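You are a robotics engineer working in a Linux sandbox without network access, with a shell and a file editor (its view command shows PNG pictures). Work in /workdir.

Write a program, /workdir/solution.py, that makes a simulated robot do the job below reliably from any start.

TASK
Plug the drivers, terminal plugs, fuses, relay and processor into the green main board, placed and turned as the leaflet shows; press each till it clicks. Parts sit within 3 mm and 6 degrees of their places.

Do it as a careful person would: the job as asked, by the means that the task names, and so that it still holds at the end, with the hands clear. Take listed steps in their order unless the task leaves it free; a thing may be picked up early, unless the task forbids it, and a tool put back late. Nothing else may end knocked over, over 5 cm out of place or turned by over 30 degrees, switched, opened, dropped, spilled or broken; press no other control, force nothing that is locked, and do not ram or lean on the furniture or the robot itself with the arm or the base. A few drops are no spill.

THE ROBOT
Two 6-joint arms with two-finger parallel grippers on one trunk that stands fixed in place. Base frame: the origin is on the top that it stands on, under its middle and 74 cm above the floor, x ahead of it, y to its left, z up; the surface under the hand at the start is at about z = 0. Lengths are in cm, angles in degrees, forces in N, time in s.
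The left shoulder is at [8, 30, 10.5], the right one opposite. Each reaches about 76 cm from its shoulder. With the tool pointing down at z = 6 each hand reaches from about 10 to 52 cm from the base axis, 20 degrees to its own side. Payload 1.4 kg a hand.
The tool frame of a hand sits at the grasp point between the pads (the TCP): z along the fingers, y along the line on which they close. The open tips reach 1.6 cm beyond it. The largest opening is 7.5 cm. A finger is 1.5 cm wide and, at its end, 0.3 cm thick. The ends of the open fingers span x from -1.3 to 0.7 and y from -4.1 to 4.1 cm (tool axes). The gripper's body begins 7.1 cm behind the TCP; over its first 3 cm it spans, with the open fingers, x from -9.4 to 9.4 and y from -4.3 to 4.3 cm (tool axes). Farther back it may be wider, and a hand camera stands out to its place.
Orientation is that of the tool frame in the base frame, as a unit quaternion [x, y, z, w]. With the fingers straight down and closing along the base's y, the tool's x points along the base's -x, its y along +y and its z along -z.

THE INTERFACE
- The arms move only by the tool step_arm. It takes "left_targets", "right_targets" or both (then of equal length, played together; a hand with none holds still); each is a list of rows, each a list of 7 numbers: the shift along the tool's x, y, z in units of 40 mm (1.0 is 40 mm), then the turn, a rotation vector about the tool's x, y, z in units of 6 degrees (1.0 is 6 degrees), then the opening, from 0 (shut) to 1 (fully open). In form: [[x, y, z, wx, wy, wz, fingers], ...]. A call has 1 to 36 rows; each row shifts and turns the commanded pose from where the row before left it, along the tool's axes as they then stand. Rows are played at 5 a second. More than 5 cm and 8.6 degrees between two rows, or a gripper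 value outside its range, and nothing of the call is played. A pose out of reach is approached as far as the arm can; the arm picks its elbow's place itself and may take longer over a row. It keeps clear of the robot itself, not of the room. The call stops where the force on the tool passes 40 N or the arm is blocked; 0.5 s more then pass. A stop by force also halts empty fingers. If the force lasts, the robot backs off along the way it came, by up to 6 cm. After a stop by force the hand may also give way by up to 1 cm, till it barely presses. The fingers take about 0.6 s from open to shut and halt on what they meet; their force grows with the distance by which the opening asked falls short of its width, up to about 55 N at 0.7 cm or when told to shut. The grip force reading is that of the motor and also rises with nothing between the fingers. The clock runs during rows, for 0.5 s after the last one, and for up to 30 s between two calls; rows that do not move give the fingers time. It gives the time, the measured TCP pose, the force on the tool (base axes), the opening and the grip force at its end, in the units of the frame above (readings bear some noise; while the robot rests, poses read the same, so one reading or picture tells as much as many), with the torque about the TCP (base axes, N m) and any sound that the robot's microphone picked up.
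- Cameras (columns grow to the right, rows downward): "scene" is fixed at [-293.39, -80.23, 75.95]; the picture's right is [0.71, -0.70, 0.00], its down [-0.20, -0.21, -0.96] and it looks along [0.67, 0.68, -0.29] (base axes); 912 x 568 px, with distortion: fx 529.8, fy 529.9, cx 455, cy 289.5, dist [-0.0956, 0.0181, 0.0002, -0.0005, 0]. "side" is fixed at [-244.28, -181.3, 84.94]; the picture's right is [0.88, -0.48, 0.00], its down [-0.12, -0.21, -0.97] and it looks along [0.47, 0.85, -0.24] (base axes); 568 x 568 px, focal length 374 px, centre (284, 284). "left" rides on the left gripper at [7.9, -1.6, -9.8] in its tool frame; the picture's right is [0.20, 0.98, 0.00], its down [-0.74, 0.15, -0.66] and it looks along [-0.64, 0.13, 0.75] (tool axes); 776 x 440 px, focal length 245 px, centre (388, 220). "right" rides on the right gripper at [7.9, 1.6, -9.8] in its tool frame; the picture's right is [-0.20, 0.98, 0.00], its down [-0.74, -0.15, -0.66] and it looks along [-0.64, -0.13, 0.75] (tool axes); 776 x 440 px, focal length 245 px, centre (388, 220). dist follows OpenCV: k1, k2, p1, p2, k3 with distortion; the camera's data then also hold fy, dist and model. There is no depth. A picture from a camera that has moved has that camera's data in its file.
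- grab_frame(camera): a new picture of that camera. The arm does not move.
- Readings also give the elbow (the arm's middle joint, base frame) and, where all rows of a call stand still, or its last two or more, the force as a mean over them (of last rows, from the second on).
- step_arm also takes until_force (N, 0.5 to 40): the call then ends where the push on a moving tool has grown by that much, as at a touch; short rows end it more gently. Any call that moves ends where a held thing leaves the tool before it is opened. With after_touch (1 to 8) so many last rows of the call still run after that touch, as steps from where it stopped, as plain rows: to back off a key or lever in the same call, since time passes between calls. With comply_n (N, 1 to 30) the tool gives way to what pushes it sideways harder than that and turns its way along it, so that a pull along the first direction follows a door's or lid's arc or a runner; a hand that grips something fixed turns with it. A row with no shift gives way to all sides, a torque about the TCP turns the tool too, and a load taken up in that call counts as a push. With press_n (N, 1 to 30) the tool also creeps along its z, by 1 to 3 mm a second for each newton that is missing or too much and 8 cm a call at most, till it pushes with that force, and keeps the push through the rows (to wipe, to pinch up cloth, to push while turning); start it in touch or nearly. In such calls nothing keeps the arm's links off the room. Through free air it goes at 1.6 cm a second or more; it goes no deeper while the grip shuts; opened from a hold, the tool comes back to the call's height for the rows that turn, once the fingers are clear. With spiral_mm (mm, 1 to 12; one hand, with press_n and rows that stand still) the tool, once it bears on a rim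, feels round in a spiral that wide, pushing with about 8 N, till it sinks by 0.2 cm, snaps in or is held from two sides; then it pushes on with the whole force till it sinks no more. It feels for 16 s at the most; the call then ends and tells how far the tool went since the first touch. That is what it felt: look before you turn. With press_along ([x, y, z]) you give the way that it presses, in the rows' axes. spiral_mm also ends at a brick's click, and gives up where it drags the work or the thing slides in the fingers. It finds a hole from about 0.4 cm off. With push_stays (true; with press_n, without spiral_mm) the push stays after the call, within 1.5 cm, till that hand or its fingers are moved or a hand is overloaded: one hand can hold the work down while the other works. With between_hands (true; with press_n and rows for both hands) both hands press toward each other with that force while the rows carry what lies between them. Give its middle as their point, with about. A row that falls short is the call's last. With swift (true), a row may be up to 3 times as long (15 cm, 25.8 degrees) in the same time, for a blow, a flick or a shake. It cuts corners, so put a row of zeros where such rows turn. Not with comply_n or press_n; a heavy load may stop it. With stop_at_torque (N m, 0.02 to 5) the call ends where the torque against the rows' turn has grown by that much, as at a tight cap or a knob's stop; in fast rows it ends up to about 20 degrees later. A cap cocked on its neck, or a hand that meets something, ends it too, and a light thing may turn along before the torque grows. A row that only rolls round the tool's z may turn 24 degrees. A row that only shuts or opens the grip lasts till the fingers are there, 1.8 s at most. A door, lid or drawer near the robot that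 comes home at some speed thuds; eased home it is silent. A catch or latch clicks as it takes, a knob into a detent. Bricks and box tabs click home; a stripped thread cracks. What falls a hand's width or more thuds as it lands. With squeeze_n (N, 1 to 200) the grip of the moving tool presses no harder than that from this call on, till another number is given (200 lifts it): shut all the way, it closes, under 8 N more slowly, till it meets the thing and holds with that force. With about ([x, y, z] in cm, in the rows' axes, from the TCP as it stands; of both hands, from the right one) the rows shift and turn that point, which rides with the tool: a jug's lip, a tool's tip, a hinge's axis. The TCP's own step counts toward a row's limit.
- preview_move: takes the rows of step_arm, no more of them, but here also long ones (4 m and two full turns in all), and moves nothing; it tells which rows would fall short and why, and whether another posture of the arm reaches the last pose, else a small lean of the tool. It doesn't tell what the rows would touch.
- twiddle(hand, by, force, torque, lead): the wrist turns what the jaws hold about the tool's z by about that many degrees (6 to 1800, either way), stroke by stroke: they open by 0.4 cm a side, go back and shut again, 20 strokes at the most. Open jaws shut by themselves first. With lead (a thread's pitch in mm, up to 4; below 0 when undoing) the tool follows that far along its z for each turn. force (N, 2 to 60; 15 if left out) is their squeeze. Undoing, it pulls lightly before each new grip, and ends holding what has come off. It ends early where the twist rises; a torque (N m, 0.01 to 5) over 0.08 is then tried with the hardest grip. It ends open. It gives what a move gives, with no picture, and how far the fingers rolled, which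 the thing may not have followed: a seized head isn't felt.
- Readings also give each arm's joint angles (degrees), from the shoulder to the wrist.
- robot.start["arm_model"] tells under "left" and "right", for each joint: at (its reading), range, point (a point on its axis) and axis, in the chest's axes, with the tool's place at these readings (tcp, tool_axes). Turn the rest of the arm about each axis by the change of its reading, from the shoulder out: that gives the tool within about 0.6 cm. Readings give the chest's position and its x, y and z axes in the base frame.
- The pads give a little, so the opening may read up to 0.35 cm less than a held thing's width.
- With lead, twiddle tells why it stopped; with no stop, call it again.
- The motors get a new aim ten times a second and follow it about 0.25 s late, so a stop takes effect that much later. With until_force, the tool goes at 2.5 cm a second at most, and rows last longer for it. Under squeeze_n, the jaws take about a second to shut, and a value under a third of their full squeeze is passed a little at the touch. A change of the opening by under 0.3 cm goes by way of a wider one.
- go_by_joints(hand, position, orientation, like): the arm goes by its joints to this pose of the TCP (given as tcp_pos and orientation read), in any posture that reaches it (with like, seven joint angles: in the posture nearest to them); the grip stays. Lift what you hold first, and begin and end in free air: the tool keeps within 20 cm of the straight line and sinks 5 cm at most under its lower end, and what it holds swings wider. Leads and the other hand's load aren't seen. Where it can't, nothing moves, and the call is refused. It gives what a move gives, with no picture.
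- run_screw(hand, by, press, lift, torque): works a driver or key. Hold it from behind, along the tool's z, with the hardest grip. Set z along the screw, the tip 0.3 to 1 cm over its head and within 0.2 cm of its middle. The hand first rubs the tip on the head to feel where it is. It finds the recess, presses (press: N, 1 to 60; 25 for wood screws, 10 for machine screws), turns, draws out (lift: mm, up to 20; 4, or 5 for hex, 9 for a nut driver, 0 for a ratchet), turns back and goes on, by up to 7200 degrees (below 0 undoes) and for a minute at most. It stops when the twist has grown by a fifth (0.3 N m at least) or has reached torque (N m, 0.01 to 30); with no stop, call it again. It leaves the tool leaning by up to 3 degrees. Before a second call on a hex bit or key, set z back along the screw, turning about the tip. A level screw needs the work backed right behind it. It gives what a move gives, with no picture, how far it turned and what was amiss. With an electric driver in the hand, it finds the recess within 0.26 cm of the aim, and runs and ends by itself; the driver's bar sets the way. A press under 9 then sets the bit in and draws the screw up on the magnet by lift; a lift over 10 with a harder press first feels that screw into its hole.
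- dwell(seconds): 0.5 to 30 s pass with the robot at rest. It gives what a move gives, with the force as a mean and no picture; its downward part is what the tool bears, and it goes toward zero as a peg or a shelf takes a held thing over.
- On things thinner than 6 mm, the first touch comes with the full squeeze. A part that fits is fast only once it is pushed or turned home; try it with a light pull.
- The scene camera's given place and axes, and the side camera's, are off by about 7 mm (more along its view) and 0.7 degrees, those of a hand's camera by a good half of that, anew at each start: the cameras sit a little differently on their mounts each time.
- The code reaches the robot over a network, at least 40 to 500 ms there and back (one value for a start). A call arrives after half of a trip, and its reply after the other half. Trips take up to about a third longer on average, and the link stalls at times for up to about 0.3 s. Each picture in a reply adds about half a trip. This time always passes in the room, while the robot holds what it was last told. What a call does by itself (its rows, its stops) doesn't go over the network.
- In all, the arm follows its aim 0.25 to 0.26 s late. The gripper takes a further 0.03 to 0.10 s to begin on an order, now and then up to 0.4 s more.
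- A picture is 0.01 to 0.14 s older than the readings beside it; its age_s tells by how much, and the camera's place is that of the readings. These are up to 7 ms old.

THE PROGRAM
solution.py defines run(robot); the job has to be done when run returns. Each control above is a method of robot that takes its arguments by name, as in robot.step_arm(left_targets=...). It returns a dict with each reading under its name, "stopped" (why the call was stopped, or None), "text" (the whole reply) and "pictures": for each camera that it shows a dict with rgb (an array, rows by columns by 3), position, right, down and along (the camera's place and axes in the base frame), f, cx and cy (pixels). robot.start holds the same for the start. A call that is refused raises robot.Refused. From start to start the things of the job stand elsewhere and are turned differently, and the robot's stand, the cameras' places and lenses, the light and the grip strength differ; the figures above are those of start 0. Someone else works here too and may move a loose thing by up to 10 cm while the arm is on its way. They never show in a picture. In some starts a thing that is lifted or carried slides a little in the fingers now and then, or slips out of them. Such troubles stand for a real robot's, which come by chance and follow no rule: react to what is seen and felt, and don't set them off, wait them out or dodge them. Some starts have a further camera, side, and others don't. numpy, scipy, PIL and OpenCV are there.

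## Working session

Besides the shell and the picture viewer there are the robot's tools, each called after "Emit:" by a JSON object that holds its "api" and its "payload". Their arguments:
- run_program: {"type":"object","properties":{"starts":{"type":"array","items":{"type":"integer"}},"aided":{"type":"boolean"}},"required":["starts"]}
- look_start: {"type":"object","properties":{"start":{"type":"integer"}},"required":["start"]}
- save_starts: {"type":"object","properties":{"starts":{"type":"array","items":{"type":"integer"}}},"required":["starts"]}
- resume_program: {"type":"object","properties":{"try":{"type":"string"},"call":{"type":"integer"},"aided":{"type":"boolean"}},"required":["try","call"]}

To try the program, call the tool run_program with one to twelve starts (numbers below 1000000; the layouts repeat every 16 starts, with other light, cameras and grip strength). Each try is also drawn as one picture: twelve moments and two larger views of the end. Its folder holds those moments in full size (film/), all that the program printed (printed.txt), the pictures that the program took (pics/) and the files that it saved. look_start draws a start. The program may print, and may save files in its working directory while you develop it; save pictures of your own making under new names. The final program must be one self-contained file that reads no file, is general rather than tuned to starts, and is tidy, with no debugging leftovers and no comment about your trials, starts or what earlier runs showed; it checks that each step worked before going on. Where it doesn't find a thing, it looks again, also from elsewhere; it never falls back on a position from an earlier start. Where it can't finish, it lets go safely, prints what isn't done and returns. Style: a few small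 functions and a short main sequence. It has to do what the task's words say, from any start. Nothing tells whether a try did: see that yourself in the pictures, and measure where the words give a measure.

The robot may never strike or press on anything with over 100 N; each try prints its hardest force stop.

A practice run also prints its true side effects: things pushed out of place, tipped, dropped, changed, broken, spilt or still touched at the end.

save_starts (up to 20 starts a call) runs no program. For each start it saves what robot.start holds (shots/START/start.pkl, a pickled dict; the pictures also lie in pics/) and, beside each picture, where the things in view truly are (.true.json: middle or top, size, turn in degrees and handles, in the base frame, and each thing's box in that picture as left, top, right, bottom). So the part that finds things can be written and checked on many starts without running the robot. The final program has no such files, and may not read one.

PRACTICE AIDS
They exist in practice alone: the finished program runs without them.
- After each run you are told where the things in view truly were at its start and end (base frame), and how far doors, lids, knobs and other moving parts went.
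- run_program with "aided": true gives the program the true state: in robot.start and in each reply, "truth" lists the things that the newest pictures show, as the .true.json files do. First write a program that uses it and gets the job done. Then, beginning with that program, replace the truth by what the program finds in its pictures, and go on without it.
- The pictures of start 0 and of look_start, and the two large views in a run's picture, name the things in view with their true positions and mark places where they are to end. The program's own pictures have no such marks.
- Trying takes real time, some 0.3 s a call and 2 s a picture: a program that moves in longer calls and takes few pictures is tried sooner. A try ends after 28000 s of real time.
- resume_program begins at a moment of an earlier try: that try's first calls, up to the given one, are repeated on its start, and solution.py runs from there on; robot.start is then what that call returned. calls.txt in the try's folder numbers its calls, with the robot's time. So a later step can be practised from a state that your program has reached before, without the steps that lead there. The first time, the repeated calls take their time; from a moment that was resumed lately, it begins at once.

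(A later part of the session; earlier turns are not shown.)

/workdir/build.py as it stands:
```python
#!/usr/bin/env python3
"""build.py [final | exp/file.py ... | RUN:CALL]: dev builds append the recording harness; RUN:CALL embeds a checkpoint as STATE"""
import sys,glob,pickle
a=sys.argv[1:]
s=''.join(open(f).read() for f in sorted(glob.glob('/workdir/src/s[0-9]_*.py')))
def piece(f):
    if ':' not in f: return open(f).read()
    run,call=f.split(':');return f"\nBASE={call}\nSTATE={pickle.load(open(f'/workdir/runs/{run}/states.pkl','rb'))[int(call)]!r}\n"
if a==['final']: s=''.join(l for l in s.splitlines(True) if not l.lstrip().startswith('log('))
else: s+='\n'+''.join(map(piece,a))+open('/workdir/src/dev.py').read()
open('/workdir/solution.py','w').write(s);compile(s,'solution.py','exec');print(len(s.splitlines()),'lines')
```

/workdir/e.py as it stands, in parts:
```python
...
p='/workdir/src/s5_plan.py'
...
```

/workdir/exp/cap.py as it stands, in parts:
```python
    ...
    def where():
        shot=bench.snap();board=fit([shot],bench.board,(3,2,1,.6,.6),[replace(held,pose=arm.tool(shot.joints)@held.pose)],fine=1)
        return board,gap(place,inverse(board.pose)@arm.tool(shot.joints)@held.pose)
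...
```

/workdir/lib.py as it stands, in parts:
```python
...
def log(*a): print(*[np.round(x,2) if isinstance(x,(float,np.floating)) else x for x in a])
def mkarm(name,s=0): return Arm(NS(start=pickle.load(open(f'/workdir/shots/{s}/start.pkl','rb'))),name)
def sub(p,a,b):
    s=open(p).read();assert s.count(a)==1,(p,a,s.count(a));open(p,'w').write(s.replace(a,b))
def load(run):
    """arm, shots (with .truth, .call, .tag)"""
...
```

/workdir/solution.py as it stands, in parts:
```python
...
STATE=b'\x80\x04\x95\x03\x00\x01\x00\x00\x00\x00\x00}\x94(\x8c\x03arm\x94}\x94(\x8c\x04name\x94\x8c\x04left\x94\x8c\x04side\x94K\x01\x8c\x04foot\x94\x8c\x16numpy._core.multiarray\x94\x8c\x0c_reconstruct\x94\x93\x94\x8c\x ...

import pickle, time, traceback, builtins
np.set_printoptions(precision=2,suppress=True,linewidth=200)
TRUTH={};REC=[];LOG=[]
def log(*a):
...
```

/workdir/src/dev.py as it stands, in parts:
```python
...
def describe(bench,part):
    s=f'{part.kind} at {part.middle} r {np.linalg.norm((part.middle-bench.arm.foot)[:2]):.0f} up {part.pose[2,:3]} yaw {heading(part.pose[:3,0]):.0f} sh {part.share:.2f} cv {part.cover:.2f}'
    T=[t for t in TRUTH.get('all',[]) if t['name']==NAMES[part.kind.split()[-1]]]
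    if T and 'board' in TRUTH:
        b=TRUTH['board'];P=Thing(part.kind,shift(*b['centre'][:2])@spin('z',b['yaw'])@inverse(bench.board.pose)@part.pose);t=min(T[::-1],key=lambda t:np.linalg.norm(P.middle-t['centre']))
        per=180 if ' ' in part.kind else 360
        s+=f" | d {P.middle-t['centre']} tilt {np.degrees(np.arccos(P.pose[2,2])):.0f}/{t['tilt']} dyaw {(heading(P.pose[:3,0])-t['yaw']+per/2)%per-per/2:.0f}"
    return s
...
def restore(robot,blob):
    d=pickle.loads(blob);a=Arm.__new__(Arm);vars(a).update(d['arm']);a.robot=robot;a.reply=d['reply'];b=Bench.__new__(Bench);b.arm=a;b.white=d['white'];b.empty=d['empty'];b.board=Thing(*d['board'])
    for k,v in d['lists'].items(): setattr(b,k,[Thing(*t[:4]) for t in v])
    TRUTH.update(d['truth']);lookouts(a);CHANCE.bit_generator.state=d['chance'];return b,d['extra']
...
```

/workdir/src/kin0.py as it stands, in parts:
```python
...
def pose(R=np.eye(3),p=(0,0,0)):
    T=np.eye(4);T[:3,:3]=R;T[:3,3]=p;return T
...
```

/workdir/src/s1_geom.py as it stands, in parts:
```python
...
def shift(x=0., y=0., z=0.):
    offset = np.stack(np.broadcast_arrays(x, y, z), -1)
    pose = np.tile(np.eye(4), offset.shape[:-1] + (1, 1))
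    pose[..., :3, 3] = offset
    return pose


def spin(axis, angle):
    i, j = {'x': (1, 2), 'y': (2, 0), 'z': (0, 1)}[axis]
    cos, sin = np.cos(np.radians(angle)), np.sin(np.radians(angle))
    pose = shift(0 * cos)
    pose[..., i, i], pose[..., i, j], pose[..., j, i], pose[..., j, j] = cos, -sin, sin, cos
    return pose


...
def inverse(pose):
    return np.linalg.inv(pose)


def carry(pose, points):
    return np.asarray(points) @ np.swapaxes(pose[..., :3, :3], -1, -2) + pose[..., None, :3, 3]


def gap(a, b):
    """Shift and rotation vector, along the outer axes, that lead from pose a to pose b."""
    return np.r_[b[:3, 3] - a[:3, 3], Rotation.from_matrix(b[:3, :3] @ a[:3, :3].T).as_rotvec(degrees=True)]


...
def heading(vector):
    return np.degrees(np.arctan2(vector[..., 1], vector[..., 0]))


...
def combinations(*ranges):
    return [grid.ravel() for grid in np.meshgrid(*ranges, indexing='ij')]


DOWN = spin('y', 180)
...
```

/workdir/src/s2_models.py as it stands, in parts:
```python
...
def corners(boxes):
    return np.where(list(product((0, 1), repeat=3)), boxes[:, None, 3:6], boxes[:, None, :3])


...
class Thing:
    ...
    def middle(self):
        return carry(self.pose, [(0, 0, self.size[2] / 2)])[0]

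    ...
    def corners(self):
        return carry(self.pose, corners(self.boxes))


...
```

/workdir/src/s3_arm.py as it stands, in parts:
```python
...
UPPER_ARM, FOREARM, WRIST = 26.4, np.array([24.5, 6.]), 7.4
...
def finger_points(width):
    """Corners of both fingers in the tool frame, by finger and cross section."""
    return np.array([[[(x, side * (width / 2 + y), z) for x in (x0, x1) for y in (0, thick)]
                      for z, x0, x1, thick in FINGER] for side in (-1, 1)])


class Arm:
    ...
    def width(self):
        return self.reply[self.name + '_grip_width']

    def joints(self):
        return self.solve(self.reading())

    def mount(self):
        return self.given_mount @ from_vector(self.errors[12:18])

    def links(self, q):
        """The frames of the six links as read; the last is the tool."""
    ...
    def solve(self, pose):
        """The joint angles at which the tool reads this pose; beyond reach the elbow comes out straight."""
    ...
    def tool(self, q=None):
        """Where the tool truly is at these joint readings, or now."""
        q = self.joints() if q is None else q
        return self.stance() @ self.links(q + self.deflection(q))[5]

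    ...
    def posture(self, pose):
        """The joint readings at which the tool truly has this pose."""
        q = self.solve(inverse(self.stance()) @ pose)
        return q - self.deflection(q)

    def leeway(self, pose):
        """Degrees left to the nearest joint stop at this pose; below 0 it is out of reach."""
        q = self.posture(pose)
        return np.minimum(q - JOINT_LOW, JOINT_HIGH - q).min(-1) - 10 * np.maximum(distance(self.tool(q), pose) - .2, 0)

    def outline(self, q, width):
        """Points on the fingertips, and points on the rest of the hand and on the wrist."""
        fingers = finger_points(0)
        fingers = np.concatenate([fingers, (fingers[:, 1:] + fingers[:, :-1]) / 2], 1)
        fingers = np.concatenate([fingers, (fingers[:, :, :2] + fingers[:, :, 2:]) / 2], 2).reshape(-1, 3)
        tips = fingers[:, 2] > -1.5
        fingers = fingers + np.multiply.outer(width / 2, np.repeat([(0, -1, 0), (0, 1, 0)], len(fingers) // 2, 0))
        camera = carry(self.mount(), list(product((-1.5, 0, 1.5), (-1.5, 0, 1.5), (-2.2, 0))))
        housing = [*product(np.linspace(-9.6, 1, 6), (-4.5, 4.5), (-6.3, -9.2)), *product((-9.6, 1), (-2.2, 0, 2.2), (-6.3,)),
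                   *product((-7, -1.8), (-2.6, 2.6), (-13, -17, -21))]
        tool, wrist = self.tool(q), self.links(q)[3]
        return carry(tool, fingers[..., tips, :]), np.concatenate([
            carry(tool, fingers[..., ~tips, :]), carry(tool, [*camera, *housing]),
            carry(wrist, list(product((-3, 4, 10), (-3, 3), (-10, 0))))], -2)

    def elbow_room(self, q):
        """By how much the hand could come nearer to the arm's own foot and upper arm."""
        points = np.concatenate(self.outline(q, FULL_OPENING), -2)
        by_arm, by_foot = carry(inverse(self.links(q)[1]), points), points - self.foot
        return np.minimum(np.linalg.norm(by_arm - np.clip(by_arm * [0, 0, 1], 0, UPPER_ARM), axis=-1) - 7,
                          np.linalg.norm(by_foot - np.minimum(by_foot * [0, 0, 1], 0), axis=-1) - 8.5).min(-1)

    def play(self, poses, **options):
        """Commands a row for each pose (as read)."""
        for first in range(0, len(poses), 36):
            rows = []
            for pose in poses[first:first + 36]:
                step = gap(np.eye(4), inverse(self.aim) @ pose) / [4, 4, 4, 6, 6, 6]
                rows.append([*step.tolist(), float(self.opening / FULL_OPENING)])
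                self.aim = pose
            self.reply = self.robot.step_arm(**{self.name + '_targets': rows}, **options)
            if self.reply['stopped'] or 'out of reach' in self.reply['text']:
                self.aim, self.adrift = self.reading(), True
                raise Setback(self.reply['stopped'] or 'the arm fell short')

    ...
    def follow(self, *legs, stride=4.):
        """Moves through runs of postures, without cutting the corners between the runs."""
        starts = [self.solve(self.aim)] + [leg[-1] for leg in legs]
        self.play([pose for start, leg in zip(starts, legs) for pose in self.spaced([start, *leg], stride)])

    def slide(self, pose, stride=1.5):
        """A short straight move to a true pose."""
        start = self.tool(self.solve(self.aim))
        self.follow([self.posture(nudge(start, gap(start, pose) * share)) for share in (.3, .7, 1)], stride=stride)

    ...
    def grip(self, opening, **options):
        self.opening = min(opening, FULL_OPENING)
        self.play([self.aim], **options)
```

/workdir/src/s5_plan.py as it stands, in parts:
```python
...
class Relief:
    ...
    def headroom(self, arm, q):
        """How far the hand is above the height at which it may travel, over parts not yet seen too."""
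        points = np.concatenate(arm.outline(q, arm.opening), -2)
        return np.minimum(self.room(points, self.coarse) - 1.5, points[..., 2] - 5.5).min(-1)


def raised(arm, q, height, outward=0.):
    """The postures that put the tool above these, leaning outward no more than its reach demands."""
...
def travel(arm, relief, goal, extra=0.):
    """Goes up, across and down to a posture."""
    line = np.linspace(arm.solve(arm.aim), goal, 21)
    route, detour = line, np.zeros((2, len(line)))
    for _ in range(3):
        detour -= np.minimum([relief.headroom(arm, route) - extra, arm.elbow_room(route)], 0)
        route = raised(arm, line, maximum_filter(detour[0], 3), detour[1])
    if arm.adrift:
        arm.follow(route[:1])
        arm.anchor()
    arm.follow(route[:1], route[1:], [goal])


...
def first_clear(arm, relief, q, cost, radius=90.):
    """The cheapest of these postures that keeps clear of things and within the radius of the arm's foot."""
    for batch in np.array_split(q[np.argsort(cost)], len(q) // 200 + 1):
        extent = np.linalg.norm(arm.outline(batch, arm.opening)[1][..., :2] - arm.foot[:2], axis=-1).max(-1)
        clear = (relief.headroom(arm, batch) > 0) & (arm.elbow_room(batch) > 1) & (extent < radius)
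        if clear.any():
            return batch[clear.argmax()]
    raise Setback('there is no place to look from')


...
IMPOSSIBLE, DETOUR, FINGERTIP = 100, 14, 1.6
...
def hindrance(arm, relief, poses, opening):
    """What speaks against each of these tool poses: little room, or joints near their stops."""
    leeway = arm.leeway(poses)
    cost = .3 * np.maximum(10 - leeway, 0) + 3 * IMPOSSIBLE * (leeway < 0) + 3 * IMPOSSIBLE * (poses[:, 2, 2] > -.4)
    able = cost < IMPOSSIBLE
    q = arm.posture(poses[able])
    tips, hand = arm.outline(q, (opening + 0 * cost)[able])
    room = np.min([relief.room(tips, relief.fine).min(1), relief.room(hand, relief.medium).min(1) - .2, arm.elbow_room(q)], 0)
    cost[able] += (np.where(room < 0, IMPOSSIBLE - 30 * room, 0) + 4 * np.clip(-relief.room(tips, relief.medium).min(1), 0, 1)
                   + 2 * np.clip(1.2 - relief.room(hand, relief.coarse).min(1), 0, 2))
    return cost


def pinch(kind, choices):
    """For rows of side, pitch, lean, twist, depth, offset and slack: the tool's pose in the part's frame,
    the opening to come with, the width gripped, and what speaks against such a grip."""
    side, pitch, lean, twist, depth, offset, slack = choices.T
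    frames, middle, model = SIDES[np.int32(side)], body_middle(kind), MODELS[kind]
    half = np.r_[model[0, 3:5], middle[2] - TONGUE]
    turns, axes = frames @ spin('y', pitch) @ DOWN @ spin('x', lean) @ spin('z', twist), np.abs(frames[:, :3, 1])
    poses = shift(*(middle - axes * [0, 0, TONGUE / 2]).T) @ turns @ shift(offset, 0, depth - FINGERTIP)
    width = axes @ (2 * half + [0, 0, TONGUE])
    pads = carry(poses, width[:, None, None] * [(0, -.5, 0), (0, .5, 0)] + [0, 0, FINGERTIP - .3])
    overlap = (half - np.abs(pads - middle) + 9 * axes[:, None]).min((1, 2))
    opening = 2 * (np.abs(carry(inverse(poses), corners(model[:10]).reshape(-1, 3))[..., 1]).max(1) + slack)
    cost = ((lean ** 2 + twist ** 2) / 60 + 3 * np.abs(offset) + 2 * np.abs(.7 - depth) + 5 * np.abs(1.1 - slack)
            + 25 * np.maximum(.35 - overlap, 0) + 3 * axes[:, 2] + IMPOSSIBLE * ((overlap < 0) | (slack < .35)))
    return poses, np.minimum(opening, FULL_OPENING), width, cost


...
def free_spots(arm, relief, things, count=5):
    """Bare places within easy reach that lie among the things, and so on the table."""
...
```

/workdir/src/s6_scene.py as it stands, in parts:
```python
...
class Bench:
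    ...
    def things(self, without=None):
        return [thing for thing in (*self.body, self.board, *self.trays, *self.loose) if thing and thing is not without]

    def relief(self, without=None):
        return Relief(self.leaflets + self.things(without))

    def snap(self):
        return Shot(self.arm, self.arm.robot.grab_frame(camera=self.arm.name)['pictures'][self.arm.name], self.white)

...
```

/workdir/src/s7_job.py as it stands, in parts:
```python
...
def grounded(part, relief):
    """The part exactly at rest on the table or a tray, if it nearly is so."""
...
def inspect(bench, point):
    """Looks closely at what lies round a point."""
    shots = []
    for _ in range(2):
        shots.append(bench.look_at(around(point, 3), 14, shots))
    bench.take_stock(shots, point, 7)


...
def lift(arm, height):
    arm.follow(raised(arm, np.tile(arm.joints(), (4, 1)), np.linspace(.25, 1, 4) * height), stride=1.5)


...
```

```bash
cd /workdir && cat > t.py <<'EOF'
from lib import *
O=pickle.load(open('runs/015_start2/prev.pkl','rb'));arm=mkarm('left');arm.errors=arm.errors*0
for roll,pitch,lean,poses,text in O:
    m=re.search(r'\(row (\d+): ([^;]*); short by ([\d.]+)',text)
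    if not m: print(roll,pitch,lean,text[:60]);continue
    i=int(m[1])-1;P=shift(float(m[3]))@poses[i];q=arm.solve(P)
    tips,hand=arm.outline(q,4.);r=lambda p:np.linalg.norm(p[:,:2]-arm.foot[:2],axis=1);j=r(hand).argmin()
    print(roll,pitch,lean,m[2][-12:],'r %.1f room %.1f tips %.1f hand %.1f z %.1f'%(P[0,3]-6,arm.elbow_room(q),r(tips).min(),r(hand).min(),hand[j,2]),carry(inverse(P),hand[[j]])[0].round(),q.round())
EOF
python3 t.py | sed 's/  */ /g'; ls start0/pics
```

```text
-110 -15 0 robot's body r 13.8 room -3.2 tips 9.7 hand 5.3 z 24.7 [ -0. -3. -24.] [ 27. -49. 158. 57. 97. -83.]
-110 0 0 robot's body r 12.1 room -3.6 tips 8.4 hand 7.0 z 9.4 [-4. -4. -7.] [ 21. -35. 152. 63. 90. -89.]
-110 15 0 robot's body r 10.5 room -3.6 tips 7.2 hand 6.9 z 8.8 [-3. -4. -5.] [ 17. -22. 146. 70. 86. -93.]
-110 30 0 robot's body r 8.5 room -4.2 tips 5.7 hand 6.1 z 6.4 [-3. -3. -2.] [ 15. -9. 143. 76. 83. -97.]
-110 45 0 he shoulder) r 28.0 room 9.1 tips 25.2 hand 26.4 z 7.0 [-3. -3. -2.] [ 6. 44. 80. 101. 86. -106.]
-110 0 30 robot's body r 11.5 room -2.9 tips 7.8 hand 7.3 z 6.3 [-3. -4. -5.] [ 50. -8. 148. 63. 109. -56.]
-110 0 -30 he shoulder) r 27.1 room 9.2 tips 23.2 hand 19.7 z 14.2 [-10. -5. -9.] [ -10. 4. 124. 58. 61. -122.]
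-110 20 25 robot's body r 9.0 room -4.2 tips 5.8 hand 5.9 z 4.9 [-3. -3. -2.] [ 42. -5. 145. 71. 96. -71.]
-110 20 -25 he shoulder) r 16.9 room 2.7 tips 13.9 hand 13.3 z 11.0 [-7. -4. -5.] [ -9. -0. 131. 73. 68. -119.]
-75 -15 0 robot's body r 12.2 room -4.0 tips 8.8 hand 5.4 z 22.3 [ -2. -3. -21.] [ 25. -45. 156. 56. 96. -51.]
-75 0 0 robot's body r 10.9 room -4.0 tips 7.6 hand 6.2 z 8.8 [ 1. -5. -6.] [ 20. -31. 150. 61. 90. -55.]
-75 15 0 robot's body r 9.6 room -3.8 tips 6.8 hand 6.5 z 8.6 [ 1. -4. -5.] [ 16. -17. 145. 66. 86. -60.]
-75 30 0 robot's body r 7.9 room -4.8 tips 5.1 hand 6.0 z 6.0 [ 1. -3. -2.] [ 14. -3. 141. 72. 83. -63.]
-75 45 0 he shoulder) r 28.0 room 9.0 tips 25.2 hand 27.0 z 6.4 [ 1. -3. -2.] [ 6. 50. 74. 101. 86. -71.]
-75 0 30 robot's body r 10.6 room -3.0 tips 7.5 hand 5.1 z 16.0 [ 10. -4. -10.] [ 45. -5. 146. 62. 111. -25.]
-75 0 -30 robot's body r 10.8 room -3.6 tips 7.6 hand 6.6 z 7.1 [ 1. -4. -5.] [-21. -26. 148. 70. 62. -99.]
-75 20 25 robot's body r 8.4 room -4.4 tips 5.8 hand 5.8 z 5.3 [ 1. -3. -2.] [ 38. -0. 143. 68. 98. -39.]
-75 20 -25 robot's body r 8.8 room -3.9 tips 6.2 hand 6.2 z 6.1 [ 1. -4. -3.] [-11. -12. 143. 73. 69. -87.]
-40 -15 0 robot's body r 16.6 room -2.9 tips 14.0 hand 5.6 z 10.0 [ 10. -4. -10.] [ 10. -27. 148. 45. 93. -30.]
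-40 0 0 robot's body r 13.2 room -3.1 tips 10.8 hand 4.9 z 13.0 [ 10. -4. -10.] [ 10. -19. 144. 56. 90. -30.]
-40 15 0 robot's body r 10.6 room -2.7 tips 8.5 hand 5.2 z 15.2 [ 10. -4. -10.] [ 9. -9. 140. 63. 88. -31.]
-40 30 0 robot's body r 8.2 room -2.9 tips 6.0 hand 5.9 z 14.5 [ 9. -3. -9.] [ 8. 3. 138. 69. 86. -33.]
-40 45 0 he shoulder) r 28.1 room 3.9 tips 25.7 hand 27.7 z 5.8 [ 1. -3. -2.] [ 4. 55. 68. 102. 87. -37.]
-40 0 30 robot's body r 15.6 room -3.1 tips 13.3 hand 6.0 z 13.4 [ 10. -4. -10.] [ 29. 2. 136. 58. 116. -7.]
-40 0 -30 robot's body r 10.0 room -3.4 tips 7.5 hand 6.4 z 9.4 [ 1. -5. -6.] [-24. -20. 147. 66. 63. -67.]
-40 20 25 robot's body r 11.6 room -3.6 tips 9.2 hand 6.0 z 16.3 [ 10. -4. -10.] [ 26. 8. 135. 66. 104. -15.]
-40 20 -25 robot's body r 7.8 room -2.8 tips 6.0 hand 6.2 z 6.0 [ 1. -3. -2.] [-15. -7. 143. 70. 71. -55.]
0 -15 0 robot's body r 19.4 room -2.5 tips 18.5 hand 6.4 z 9.8 [ 11. -1. -10.] [ -0. -18. 142. 41. 90. 0.]
0 0 0 robot's body r 16.1 room -3.1 tips 15.6 hand 5.5 z 13.0 [ 11. -1. -10.] [ -0. -10. 137. 53. 90. 0.]
0 15 0 robot's body r 13.1 room -3.3 tips 12.3 hand 5.5 z 15.4 [ 11. -1. -10.] [ -0. -1. 134. 62. 90. 0.]
0 30 0 robot's body r 10.2 room -3.8 tips 9.1 hand 6.2 z 16.9 [ 11. -1. -10.] [ -0. 9. 133. 68. 90. 0.]
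0 45 0 he shoulder) r 28.1 room 1.0 tips 26.7 hand 27.8 z 15.3 [ 9. -0. -9.] [ -0. 58. 65. 102. 90. 0.]
0 0 30 robot's body r 12.1 room -3.0 tips 11.4 hand 5.5 z 9.9 [ 9. -0. -9.] [ 27. -8. 141. 61. 117. 30.]
0 0 -30 robot's body r 15.4 room -3.2 tips 14.7 hand 5.7 z 13.4 [ 10. -4. -10.] [-23. -2. 136. 58. 63. -26.]
0 20 25 robot's body r 9.2 room -3.5 tips 7.9 hand 5.1 z 13.0 [ 9. -0. -9.] [ 21. 2. 139. 67. 107. 20.]
0 20 -25 robot's body r 12.1 room -3.3 tips 10.9 hand 6.5 z 15.8 [ 10. -2. -10.] [-18. 8. 132. 67. 72. -18.]
40 -15 0 robot's body r 11.9 room -2.5 tips 9.3 hand 5.9 z 11.5 [ 7. 0. -11.] [-15. -42. 154. 54. 86. 26.]
40 0 0 robot's body r 9.2 room -2.5 tips 7.0 hand 5.9 z 13.3 [ 7. 0. -11.] [-13. -30. 150. 61. 90. 27.]
40 15 0 robot's body r 7.3 room -3.7 tips 5.3 hand 5.6 z 5.1 [ 1. 3. -2.] [-11. -17. 146. 65. 93. 30.]
40 30 0 robot's body r 6.2 room -4.7 tips 4.0 hand 5.3 z 5.6 [ 1. 3. -2.] [ -9. -2. 143. 69. 95. 32.]
40 45 0 he shoulder) r 28.1 room 7.8 tips 25.7 hand 27.7 z 5.8 [ 1. 3. -2.] [ -4. 55. 68. 102. 93. 37.]
40 0 30 robot's body r 9.8 room -3.6 tips 7.3 hand 6.2 z 9.4 [ 1. 5. -6.] [ 24. -20. 147. 67. 117. 67.]
40 0 -30 robot's body r 12.0 room -3.4 tips 9.8 hand 4.4 z 15.3 [ 11. -1. -10.] [-35. -4. 142. 60. 66. 1.]
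40 20 25 robot's body r 7.4 room -3.1 tips 5.7 hand 5.9 z 6.0 [ 1. 3. -2.] [ 15. -7. 143. 70. 109. 55.]
40 20 -25 robot's body r 7.0 room -4.8 tips 4.6 hand 4.6 z 17.0 [ 11. -1. -10.] [-33. -0. 143. 66. 79. 9.]
75 -15 0 robot's body r 12.9 room -3.3 tips 9.4 hand 6.0 z 22.3 [ -2. 3. -21.] [-24. -43. 155. 54. 84. 52.]
75 0 0 robot's body r 11.1 room -3.9 tips 7.8 hand 6.4 z 8.8 [ 1. 5. -6.] [-19. -31. 150. 61. 90. 56.]
75 15 0 robot's body r 9.6 room -3.8 tips 6.8 hand 6.5 z 8.6 [ 1. 4. -5.] [-16. -17. 145. 66. 94. 60.]
75 30 0 robot's body r 7.9 room -4.8 tips 5.1 hand 6.0 z 6.0 [ 1. 3. -2.] [-14. -3. 141. 72. 97. 63.]
75 45 0 he shoulder) r 28.0 room 9.0 tips 25.2 hand 27.0 z 6.4 [ 1. 3. -2.] [ -6. 50. 74. 101. 94. 71.]
75 0 30 robot's body r 10.8 room -3.6 tips 7.6 hand 6.6 z 7.1 [ 1. 4. -5.] [ 21. -26. 148. 70. 118. 99.]
75 0 -30 robot's body r 9.2 room -4.4 tips 6.0 hand 5.4 z 6.8 [ 1. 4. -5.] [-49. -7. 148. 63. 71. 22.]
75 20 25 robot's body r 8.9 room -3.8 tips 6.3 hand 6.3 z 6.1 [ 1. 4. -3.] [ 11. -11. 143. 73. 111. 86.]
75 20 -25 robot's body r 8.3 room -4.5 tips 5.7 hand 5.8 z 5.3 [ 1. 3. -2.] [-38. -0. 143. 68. 82. 39.]
110 -15 0 robot's body r 13.8 room -3.2 tips 9.7 hand 5.3 z 24.7 [ -0. 3. -24.] [-27. -49. 158. 57. 83. 83.]
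110 0 0 robot's body r 12.1 room -3.6 tips 8.4 hand 7.0 z 9.4 [-4. 4. -7.] [-21. -35. 152. 63. 90. 89.]
110 15 0 robot's body r 10.4 room -3.7 tips 7.1 hand 6.8 z 8.8 [-3. 4. -5.] [-17. -22. 146. 70. 94. 93.]
110 30 0 robot's body r 8.3 room -4.3 tips 5.6 hand 5.9 z 6.4 [-3. 3. -2.] [-15. -10. 143. 76. 97. 97.]
110 45 0 he shoulder) r 28.1 room 9.1 tips 25.3 hand 26.5 z 7.0 [-3. 3. -2.] [ -6. 45. 79. 101. 94. 106.]
110 0 30 he shoulder) r 27.2 room 9.3 tips 23.3 hand 19.8 z 14.2 [-10. 5. -9.] [ 10. 4. 124. 58. 119. 122.]
110 0 -30 robot's body r 11.1 room -3.3 tips 7.4 hand 6.9 z 6.3 [-3. 4. -5.] [-51. -9. 149. 64. 72. 55.]
110 20 25 he shoulder) r 16.4 room 2.2 tips 13.4 hand 12.8 z 11.0 [-7. 4. -5.] [ 9. -1. 132. 73. 112. 119.]
110 20 -25 robot's body r 9.0 room -4.2 tips 5.8 hand 5.9 z 4.9 [-3. 3. -2.] [-42. -5. 145. 71. 84. 71.]
000_left.json
000_left.png
000_right.json
000_right.png
000_scene.json
000_scene.png
000_side.json
000_side.png
```

```bash
cd /workdir && export OMP_NUM_THREADS=1 PYTHONUNBUFFERED=1
cat > e.py <<'EOF'
from lib import sub
p='/workdir/src/s3_arm.py'
s=open(p).read()
a=s.index('    def outline');b=s.index('    def play')
s=s[:a]+'''    def outline(self, tool, width):
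        """Points on the fingertips, and points on the rest of the hand and on the wrist."""
        fingers = finger_points(0)
        fingers = np.concatenate([fingers, (fingers[:, 1:] + fingers[:, :-1]) / 2], 1)
        fingers = np.concatenate([fingers, (fingers[:, :, :2] + fingers[:, :, 2:]) / 2], 2).reshape(-1, 3)
        tips = fingers[:, 2] > -1.5
        fingers = fingers + np.multiply.outer(width / 2, np.repeat([(0, -1, 0), (0, 1, 0)], len(fingers) // 2, 0))
        camera = carry(self.mount(), list(product((-1.3, 0, 1.3), (-1.3, 0, 1.3), (-2.2, 0))))
        housing = [*product(np.linspace(-9.6, 1, 6), (-4.5, 4.5), (-6.3, -9.2)), *product((-9.6, 1), (-2.2, 0, 2.2), (-6.3,)),
                   *product((-7, -1.8), (-2.6, 2.6), (-13, -17, -21))]
        return carry(tool, fingers[..., tips, :]), np.concatenate([
            carry(tool, fingers[..., ~tips, :]), carry(tool, [*camera, *housing]),
            carry(self.links(self.solve(tool))[3], list(product((-3, 4, 10), (-3, 3), (-10, 0))))], -2)

    def elbow_room(self, q, width):
        """By how much the hand, as read, could come nearer to the arm's own foot and upper arm."""
        frames = self.links(q)
        points = self.outline(frames[5], width)[1]
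        by_arm, by_foot = carry(inverse(frames[1]), points), points - self.foot
        return np.minimum(np.linalg.norm(by_arm - np.clip(by_arm * [0, 0, 1], [0, 0, 6], UPPER_ARM), axis=-1),
                          np.linalg.norm(by_foot - np.minimum(by_foot * [0, 0, 1], 4), axis=-1)).min(-1) - 6

'''+s[b:]
open(p,'w').write(s)
p='/workdir/src/s5_plan.py'
sub(p,"arm.outline(q, arm.opening), -2)","arm.outline(arm.tool(q), arm.opening), -2)")
sub(p,"arm.elbow_room(route)]","arm.elbow_room(route, arm.opening) - 2]")
sub(p,"arm.outline(batch, arm.opening)","arm.outline(arm.tool(batch), arm.opening)")
sub(p,"arm.elbow_room(batch) > 1","arm.elbow_room(batch, arm.opening) > 3")
s=open(p).read()
a=s.index('    q = arm.posture(poses[able])');b=s.index('def pinch')
s=s[:a]+'''    opening = np.resize(opening, len(poses))[able]
    tips, hand = arm.outline(poses[able], opening)
    elbow_room = arm.elbow_room(arm.posture(poses[able]), opening)
    room = np.min([relief.room(tips, relief.fine).min(1), relief.room(hand, relief.medium).min(1), elbow_room], 0)
    cost[able] += (np.where(room < 0, IMPOSSIBLE - 30 * room, 0) + 4 * np.clip(-relief.room(tips, relief.medium).min(1), 0, 1)
                   + 2 * np.clip(1.2 - relief.room(hand, relief.coarse).min(1), 0, 2) + 5 * np.maximum(2 - elbow_room, 0) ** 2)
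    return cost


'''+s[b:]+'''

def plan_drag(arm, cleared, part):
    """The tool's poses between which shut fingers, set on a part, can drag it to where it is easier to grip."""
    ways = 3.5 * spin('z', np.arange(0, 360, 15))[:, :3, 0]
    swept = part.corners[0] * [1, 1, 0] + [0, 0, part.corners[..., 2].min()] + ways[:, None] * np.linspace(.3, 1, 4)[:, None, None, None]
    cost = (np.abs(np.linalg.norm((part.middle + ways - arm.foot)[:, :2], axis=1) - 36) ** 2 / 60
            - 8 * np.clip(cleared.room(swept, cleared.fine), -1, 0).mean(0).sum(1) - np.clip(cleared.room(swept[-1], cleared.medium), -1, 0).sum(1) / 2)
    tilt, lean, roll = combinations(np.arange(-66, 40, 3), np.arange(-30, 31, 10), np.arange(-110, 111, 10))
    turns = spin('z', heading(part.middle - arm.foot)) @ spin('y', tilt) @ spin('x', lean) @ spin('z', roll) @ DOWN
    slant = np.abs(part.pose[2, :3]) + 1e-6
    starts = shift(*part.middle) @ shift(z=(part.size / 2 / slant).min()) @ turns @ shift(z=-FINGERTIP)
    ends = shift(*ways[cost.argmin()]) @ starts
    cost = hindrance(arm, cleared, starts, 0.) + hindrance(arm, cleared, ends, 0.) + 4 * turns[:, 2, 2]
    log('drag', cost.min(), tilt[cost.argmin()], lean[cost.argmin()], roll[cost.argmin()], gap(starts[0], ends[0])[:2])
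    return starts[cost.argmin()], ends[cost.argmin()]
'''
open(p,'w').write(s)
EOF
python3 e.py; cat > t.py <<'EOF'
from lib import *
O=pickle.load(open('runs/015_start2/prev.pkl','rb'));arm=mkarm('left');L=[]
for roll,pitch,lean,poses,text in O:
    m=re.search(r'\(row (\d+): ([^;]*); short by ([\d.]+)',text)
    if 'body' in m[2]: L.append(arm.elbow_room(arm.solve(shift(float(m[3]))@poses[int(m[1])-1]),4.))
print(np.array(L).round(1))
for f in sorted(glob.glob('runs/*/rec.pkl')):
    st,R=pickle.load(open(f,'rb'))
    for n,k,r in R:
        if n=='step_arm' and 'reach' in r.get('text',''):
            h=list(k)[0][:-8];a=mkarm(h);a.reply=r;print(f,a.joints().round(),a.elbow_room(a.joints(),a.width()).round(1),[l for l in r['text'].splitlines() if 'reach' in l][0][:230])
EOF
python3 t.py
cat > exp/lim.py <<'EOF'


def run(robot):
    bench,X=restore(robot,STATE);arm=bench.arm;R=bench.relief();arm.opening=4.
    spots=list(free_spots(arm,R,bench.things(),12))
    for tilt in (44,54,-54):
        P=np.vstack([shift(*s)@spin('z',np.arange(0,360,10))@spin('y',tilt)@DOWN for s in spots]);P=P[arm.leeway(shift(z=3)@P)>8]
        pts=arm.outline(shift(z=3)@P,4.)[1];low=pts[...,2].min(1)
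        room=np.where(pts[...,2]-R.room(pts,R.coarse)>0,R.room(pts,R.coarse),9).min(1)-low;room=np.minimum(room,arm.elbow_room(arm.posture(P),4.));i=room.argmax();T=shift(z=3-low[i])@P[i]
        travel(arm,R,arm.posture(shift(z=3)@T));arm.slide(shift(z=1.2)@T);L=[]
        for d in np.arange(.6,-1.9,-.3):
            arm.slide(shift(z=d)@T);L.append([*(o[:,2].min() for o in arm.outline(arm.tool(),4.)),arm.reply['left_ft_force'][2]])
        print(tilt,room[i].round(1),carry(inverse(shift(z=3)@P[i]),pts[i,[pts[i,:,2].argmin()]]),'\n',np.array(L).T);bench.snap();arm.slide(shift(z=3)@T)
    for at in ((70.9,40.3),(73.9,29.6)):
        arm.opening=7.5;inspect(bench,np.r_[at,1.])
        part=min(bench.loose,key=lambda p:np.linalg.norm(p.middle[:2]-at));part.pose=grounded(part,bench.relief(part)).pose;print(describe(bench,part))
        a,b=plan_drag(arm,bench.relief(part),part);print(LOG[-1]);arm.opening=0
        travel(arm,bench.relief(),raised(arm,arm.posture(a)[None],3.5)[0]);bench.snap()
        arm.follow(raised(arm, np.tile(arm.posture(a), (4, 1)), np.array([3, 2, 1, -.2])), stride=1.);bench.snap()
        arm.slide(shift(z=-.2)@b,.5);bench.snap();lift(arm,4);bench.snap()
        arm.opening=7.5;inspect(bench,np.r_[at,1.]);print(describe(bench,min(bench.loose,key=lambda p:np.linalg.norm(p.middle[:2]-at))))
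EOF
./build.py exp/lim.py 012_start2:37
```

```text
[ 0.4  1.   0.9  0.1  1.3 -0.1 -0.6  0.2  0.5 -0.  -1.3  0.6 -0.2  0.2 -0.2 -0.9 -1.  -1.  -1.1  0.4 -2.3  0.2  0.6 -0.3 -1.9 -2.5 -0.2 -0.9 -1.2 -2.1  0.2  0.1 -0.4 -0.7  0.2 -2.  -0.1 -2.   0.1
  0.4  0.5 -0.   0.6 -0.6  0.3 -0.2  0.4  1.   0.8 -0.1  0.9 -0.1]
runs/008_start1/rec.pkl [ 75. -49. 141.  44.  87. -11.] -0.4 left hand out of reach, approached as far as the arm can: row 10 (row 10: the arm would meet the robot's body; short by 2.3 cm and 4.0 degrees)
runs/008_start1/rec.pkl [ 36. -47. 138.  55.  94.   8.] -2.4 left hand out of reach, approached as far as the arm can: row 5 (row 5: the arm would meet the robot's body; short by 0.9 cm and 6.0 degrees)
runs/008_start1/rec.pkl [ 36. -47. 138.  55.  94.   7.] -2.5 left hand out of reach, approached as far as the arm can: row 2 (row 2: the arm would meet the robot's body; short by 2.5 cm and 7.0 degrees)
runs/008_start1/rec.pkl [ 36. -47. 138.  55.  94.   7.] -2.5 left hand out of reach, approached as far as the arm can: row 2 (row 2: the arm would meet the robot's body; short by 0.5 cm and 6.0 degrees)
runs/008_start1/rec.pkl [ 36. -47. 138.  55.  94.   7.] -2.5 left hand out of reach, approached as far as the arm can: row 2 (row 2: the arm would meet the robot's body; short by 3.5 cm and 7.0 degrees)
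runs/008_start1/rec.pkl [ 35. -47. 138.  55.  94.   7.] -2.5 left hand out of reach, approached as far as the arm can: row 2 (row 2: the arm would meet the robot's body; short by 0.6 cm and 5.0 degrees)
runs/008_start1/rec.pkl [ 35. -47. 138.  55.  94.   7.] -2.5 left hand out of reach, approached as far as the arm can: row 2 (row 2: the arm would meet the robot's body; short by 1.5 cm and 8.0 degrees)
runs/008_start1/rec.pkl [ 48. -54. 136.  82.  99.  23.] -1.7 left hand out of reach, approached as far as the arm can: row 4 (row 4: the arm would meet the robot's body; short by 2.0 cm and 4.0 degrees)
runs/008_start1/rec.pkl [ 73. -52. 133.  88. 113.  49.] -1.4 left hand out of reach, approached as far as the arm can: row 3 (row 3: joint 4 at its end (1 is at the shoulder); short by 2.9 cm and 8.0 degrees)
runs/008_start1/rec.pkl [ 49. -43. 120.  87.  90.  27.] 1.3 left hand out of reach, approached as far as the arm can: row 3 (row 3: joint 4 at its end (1 is at the shoulder); short by 2.0 cm and 7.0 degrees)
runs/008_start1/rec.pkl [ 24. -67. 131.  79.  72.  -4.] -2.4 left hand out of reach, approached as far as the arm can: row 2 (row 2: the arm would meet the robot's body; short by 0.9 cm and 7.0 degrees)
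runs/008_start1/rec.pkl [ 87. -61. 127.  88. 118.  33.] -1.0 left hand out of reach, approached as far as the arm can: row 5 (row 5: joint 4 at its end (1 is at the shoulder); short by 0.8 cm and 7.0 degrees)
runs/008_start1/rec.pkl [ -3. -59. 144.  55.  84. -33.] -1.7 left hand out of reach, approached as far as the arm can: row 8 (row 8: the arm would meet the robot's body; short by 0.9 cm and 7.0 degrees)
runs/008_start1/rec.pkl [ -50.  -56.  147.   76.   36. -118.] 0.4 left hand out of reach, approached as far as the arm can: row 7 (row 7: joint 6 at its end (1 is at the shoulder); short by 0.2 cm and 3.0 degrees)
runs/008_start6/rec.pkl [ -4. -42. 141.  43.  91.  -7.] 0.3 right hand out of reach, approached as far as the arm can: row 16 (row 16: the arm would meet the robot's body; short by 0.4 cm and 6.0 degrees)
runs/008_start6/rec.pkl [-14.  52.  35.  55.  39. 117.] 16.7 right hand out of reach, approached as far as the arm can: row 20 (row 20: joint 6 at its end (1 is at the shoulder); short by 2.4 cm and 8.0 degrees)
runs/008_start6/rec.pkl [-79. -32. 150.  43.  97.  18.] 0.3 right hand out of reach, approached as far as the arm can: row 4 (row 4: the arm would meet the robot's body; short by 0.9 cm and 7.0 degrees)
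runs/008_start6/rec.pkl [-79. -32. 150.  43.  97.  18.] 0.3 right hand out of reach, approached as far as the arm can: row 2 (row 2: the arm would meet the robot's body; short by 3.8 cm and 8.0 degrees)
runs/008_start6/rec.pkl [-79. -32. 150.  43.  97.  18.] 0.3 right hand out of reach, approached as far as the arm can: row 2 (row 2: the arm would meet the robot's body; short by 0.7 cm and 6.0 degrees)
runs/008_start6/rec.pkl [-84.  22.  99.  70. 112. 116.] 15.2 right hand out of reach, approached as far as the arm can: row 11 (row 11: joint 6 at its end (1 is at the shoulder); short by 0.2 cm and 4.0 degrees)
runs/008_start6/rec.pkl [-87.  17. 104.  64. 107. 115.] 15.4 right hand out of reach, approached as far as the arm can: row 3 (row 3: joint 6 at its end (1 is at the shoulder); short by 1.2 cm and 8.0 degrees)
runs/008_start6/rec.pkl [-86.   6. 118.  50. 108. 115.] 15.1 right hand out of reach, approached as far as the arm can: row 3 (row 3: joint 6 at its end (1 is at the shoulder); short by 2.5 cm and 3.0 degrees)
runs/008_start6/rec.pkl [-77.  31.  86.  79. 116. 118.] 15.3 right hand out of reach, approached as far as the arm can: row 5 (row 5: joint 6 at its end (1 is at the shoulder); short by 0.8 cm and 2.0 degrees)
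runs/008_start6/rec.pkl [-65.  71.  17.  50.  59.  63.] 16.8 right hand out of reach, approached as far as the arm can: row 3 (row 3: the arm is stretched; short by 0.9 cm and 3.0 degrees)
runs/008_start6/rec.pkl [-61.  70.  20.  56.  97. 109.] 16.6 right hand out of reach, approached as far as the arm can: row 8 (row 8: the arm is stretched; short by 0.3 cm and 2.0 degrees)
runs/008_start6/rec.pkl [-61.  71.  19.  58.  97. 109.] 16.6 right hand out of reach, approached as far as the arm can: row 2 (row 2: the arm is stretched; short by 2.0 cm and 3.0 degrees)
runs/008_start6/rec.pkl [-61.  65.  21.  63.  89. 105.] 16.5 right hand out of reach, approached as far as the arm can: row 3 (row 3: the arm can't take that pose from this posture; short by 0.9 cm and 3.0 degrees)
runs/008_start6/rec.pkl [-60.  66.  20.  65.  89. 104.] 16.5 right hand out of reach, approached as far as the arm can: row 2 (row 2: the arm can't take that pose from this posture; short by 2.0 cm and 5.0 degrees)
runs/008_start6/rec.pkl [-58.  62.  14.  47.  83.  77.] 16.9 right hand out of reach, approached as far as the arm can: row 8 (row 8: the arm is stretched; short by 1.5 cm and 7.0 degrees)
1291 lines
```

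Emit:
{"api": "resume_program", "payload": {"try": "012_start2", "call": 37, "aided": true}}

```text
start 2: the program ran to its end; ended at 187 s after 71 calls; force stops 0; side effects: none; picture: runs/016_start2/film.png
truly, at the start (base frame, cm): green main board middle [41.0, 21.5, 1.4], turned -136.0 degrees; motor driver middle [50.9, 13.6, 1.2], turned 143.0 degrees; motor driver middle [64.5, 19.1, 1.2], turned 67.0 degrees; motor driver middle [73.9, 29.6, 1.2], turned 25.0 degrees; motor driver middle [51.9, 48.3, 2.2], turned 155.0 degrees; motor driver middle [39.2, 43.1, 1.2], turned 113.0 degrees; terminal plug middle [45.5, 0.4, 1.3], turned -145.0 degrees; terminal plug middle [49.1, 2.8, 1.3], turned -20.0 degrees; terminal plug middle [34.6, 39.7, 1.3], turned -110.0 degrees; plug-in fuse middle [70.9, 40.3, 0.4], turned -32.0 degrees; plug-in fuse middle [58.3, 19.1, 0.4], turned -20.0 degrees; processor module middle [29.2, 33.9, 1.0], turned 100.0 degrees; drive unit parts board middle [59.2, 38.2, 1.0], turned -134.0 degrees; drive unit parts board middle [28.0, -2.0, 1.0], turned -134.0 degrees; drive unit leaflet middle [60.4, -4.1, 13.3], turned -136.0 degrees
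truly, at the end (base frame, cm): green main board middle [41.0, 21.5, 1.4], turned -136.0 degrees; motor driver middle [50.9, 13.6, 1.2], turned 143.0 degrees; motor driver middle [64.5, 19.1, 1.2], turned 67.0 degrees; motor driver middle [73.3, 29.3, 1.1], turned 25.0 degrees; terminal plug middle [45.5, 0.4, 1.3], turned -145.0 degrees; terminal plug middle [49.1, 2.8, 1.3], turned -20.0 degrees; terminal plug middle [27.9, -0.2, 2.3], turned 136.0 degrees; plug-in fuse middle [58.3, 19.1, 0.4], turned -20.0 degrees; drive unit parts board middle [59.2, 38.2, 1.0], turned -134.0 degrees; drive unit parts board middle [28.0, -2.0, 1.0], turned -134.0 degrees; drive unit leaflet middle [60.4, -4.1, 13.3], turned -136.0 degrees
truly, parts that move: brown mailer left inner wall turns from 90 (shut) to 0 (open) degrees: 0 at the start, 0 to 0 on the way, 0 at the end; brown mailer left outer wall turns from 90 (shut) to 0 (open) degrees: -0 at the start, -0 to -0 on the way, -0 at the end; brown mailer tuck flap turns from 90 (shut) to 0 (open) degrees: -0 at the start, -0 to -0 on the way, -0 at the end; brown mailer lid turns from 90 (shut) to 0 (open) degrees: -0 at the start, -0 to -0 on the way, -0 at the end; brown mailer back wall turns from 90 (shut) to 0 (open) degrees: -0 at the start, -0 to -0 on the way, -0 at the end
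44 8.1 [[-9.6 -4.5 -6.3]] 
 [[ 1.3   1.27  1.26  1.23  1.21  1.21  1.16  1.16  1.14]
 [ 0.75  0.69  0.71  0.66  0.64  0.64  0.59  0.57  0.55]
 [ 0.6   4.1   4.3   6.4   7.2   9.    9.9  13.9  14.1 ]]
54 10.1 [[-9.6 -4.5 -6.3]] 
 [[ 3.21  3.07  3.05  3.04  3.02  3.    3.    2.98  2.98]
 [ 0.69  0.55  0.54  0.53  0.49  0.46  0.46  0.44  0.43]
 [ 0.4   1.8   3.4   5.7   7.8   8.5   8.1  12.6  11.7 ]]
-54 8.4 [[10.16 -0.72 -9.92]] 
 [[ 1.6   1.37  1.14  0.8   0.5   0.36  0.35  0.34  0.29]
 [ 0.69  0.45  0.22 -0.11 -0.42 -0.57 -0.56 -0.55 -0.57]
 [ 0.9   1.9   0.5   1.    0.2   4.6   6.6   8.2  11.9 ]]
yellow fuse at [70.3  40.43  0.38] r 65 up [-0. -1.  0.] yaw 149 sh 0.86 cv 1.15 | d [-0.21  0.17 -0.02] tilt 90/90 dyaw 1
[80] drag -3.35 -33 0 90 [-1.75  3.03]
yellow fuse at [68.84 41.59  0.59] r 64 up [ 0.02 -1.    0.03] yaw -34 sh 0.82 cv 1.22 | d [-0.57 -0.56  0.19] tilt 88/90 dyaw 0
blue driver at [73.42 29.94  1.23] r 67 up [-0. -0.  1.] yaw 25 sh 0.62 cv 0.68 | d [-0.05  0.4   0.03] tilt 0/0 dyaw 0
[96] drag -3.24 -36 0 -110 [-3.03 -1.75]
blue driver at [73.01 29.37  0.97] r 67 up [-0.59  0.03  0.81] yaw -154 sh 0.62 cv 0.63 | d [ 0.14  0.13 -0.13] tilt 36/37 dyaw 1
real 87 s, cpu 27 s
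```

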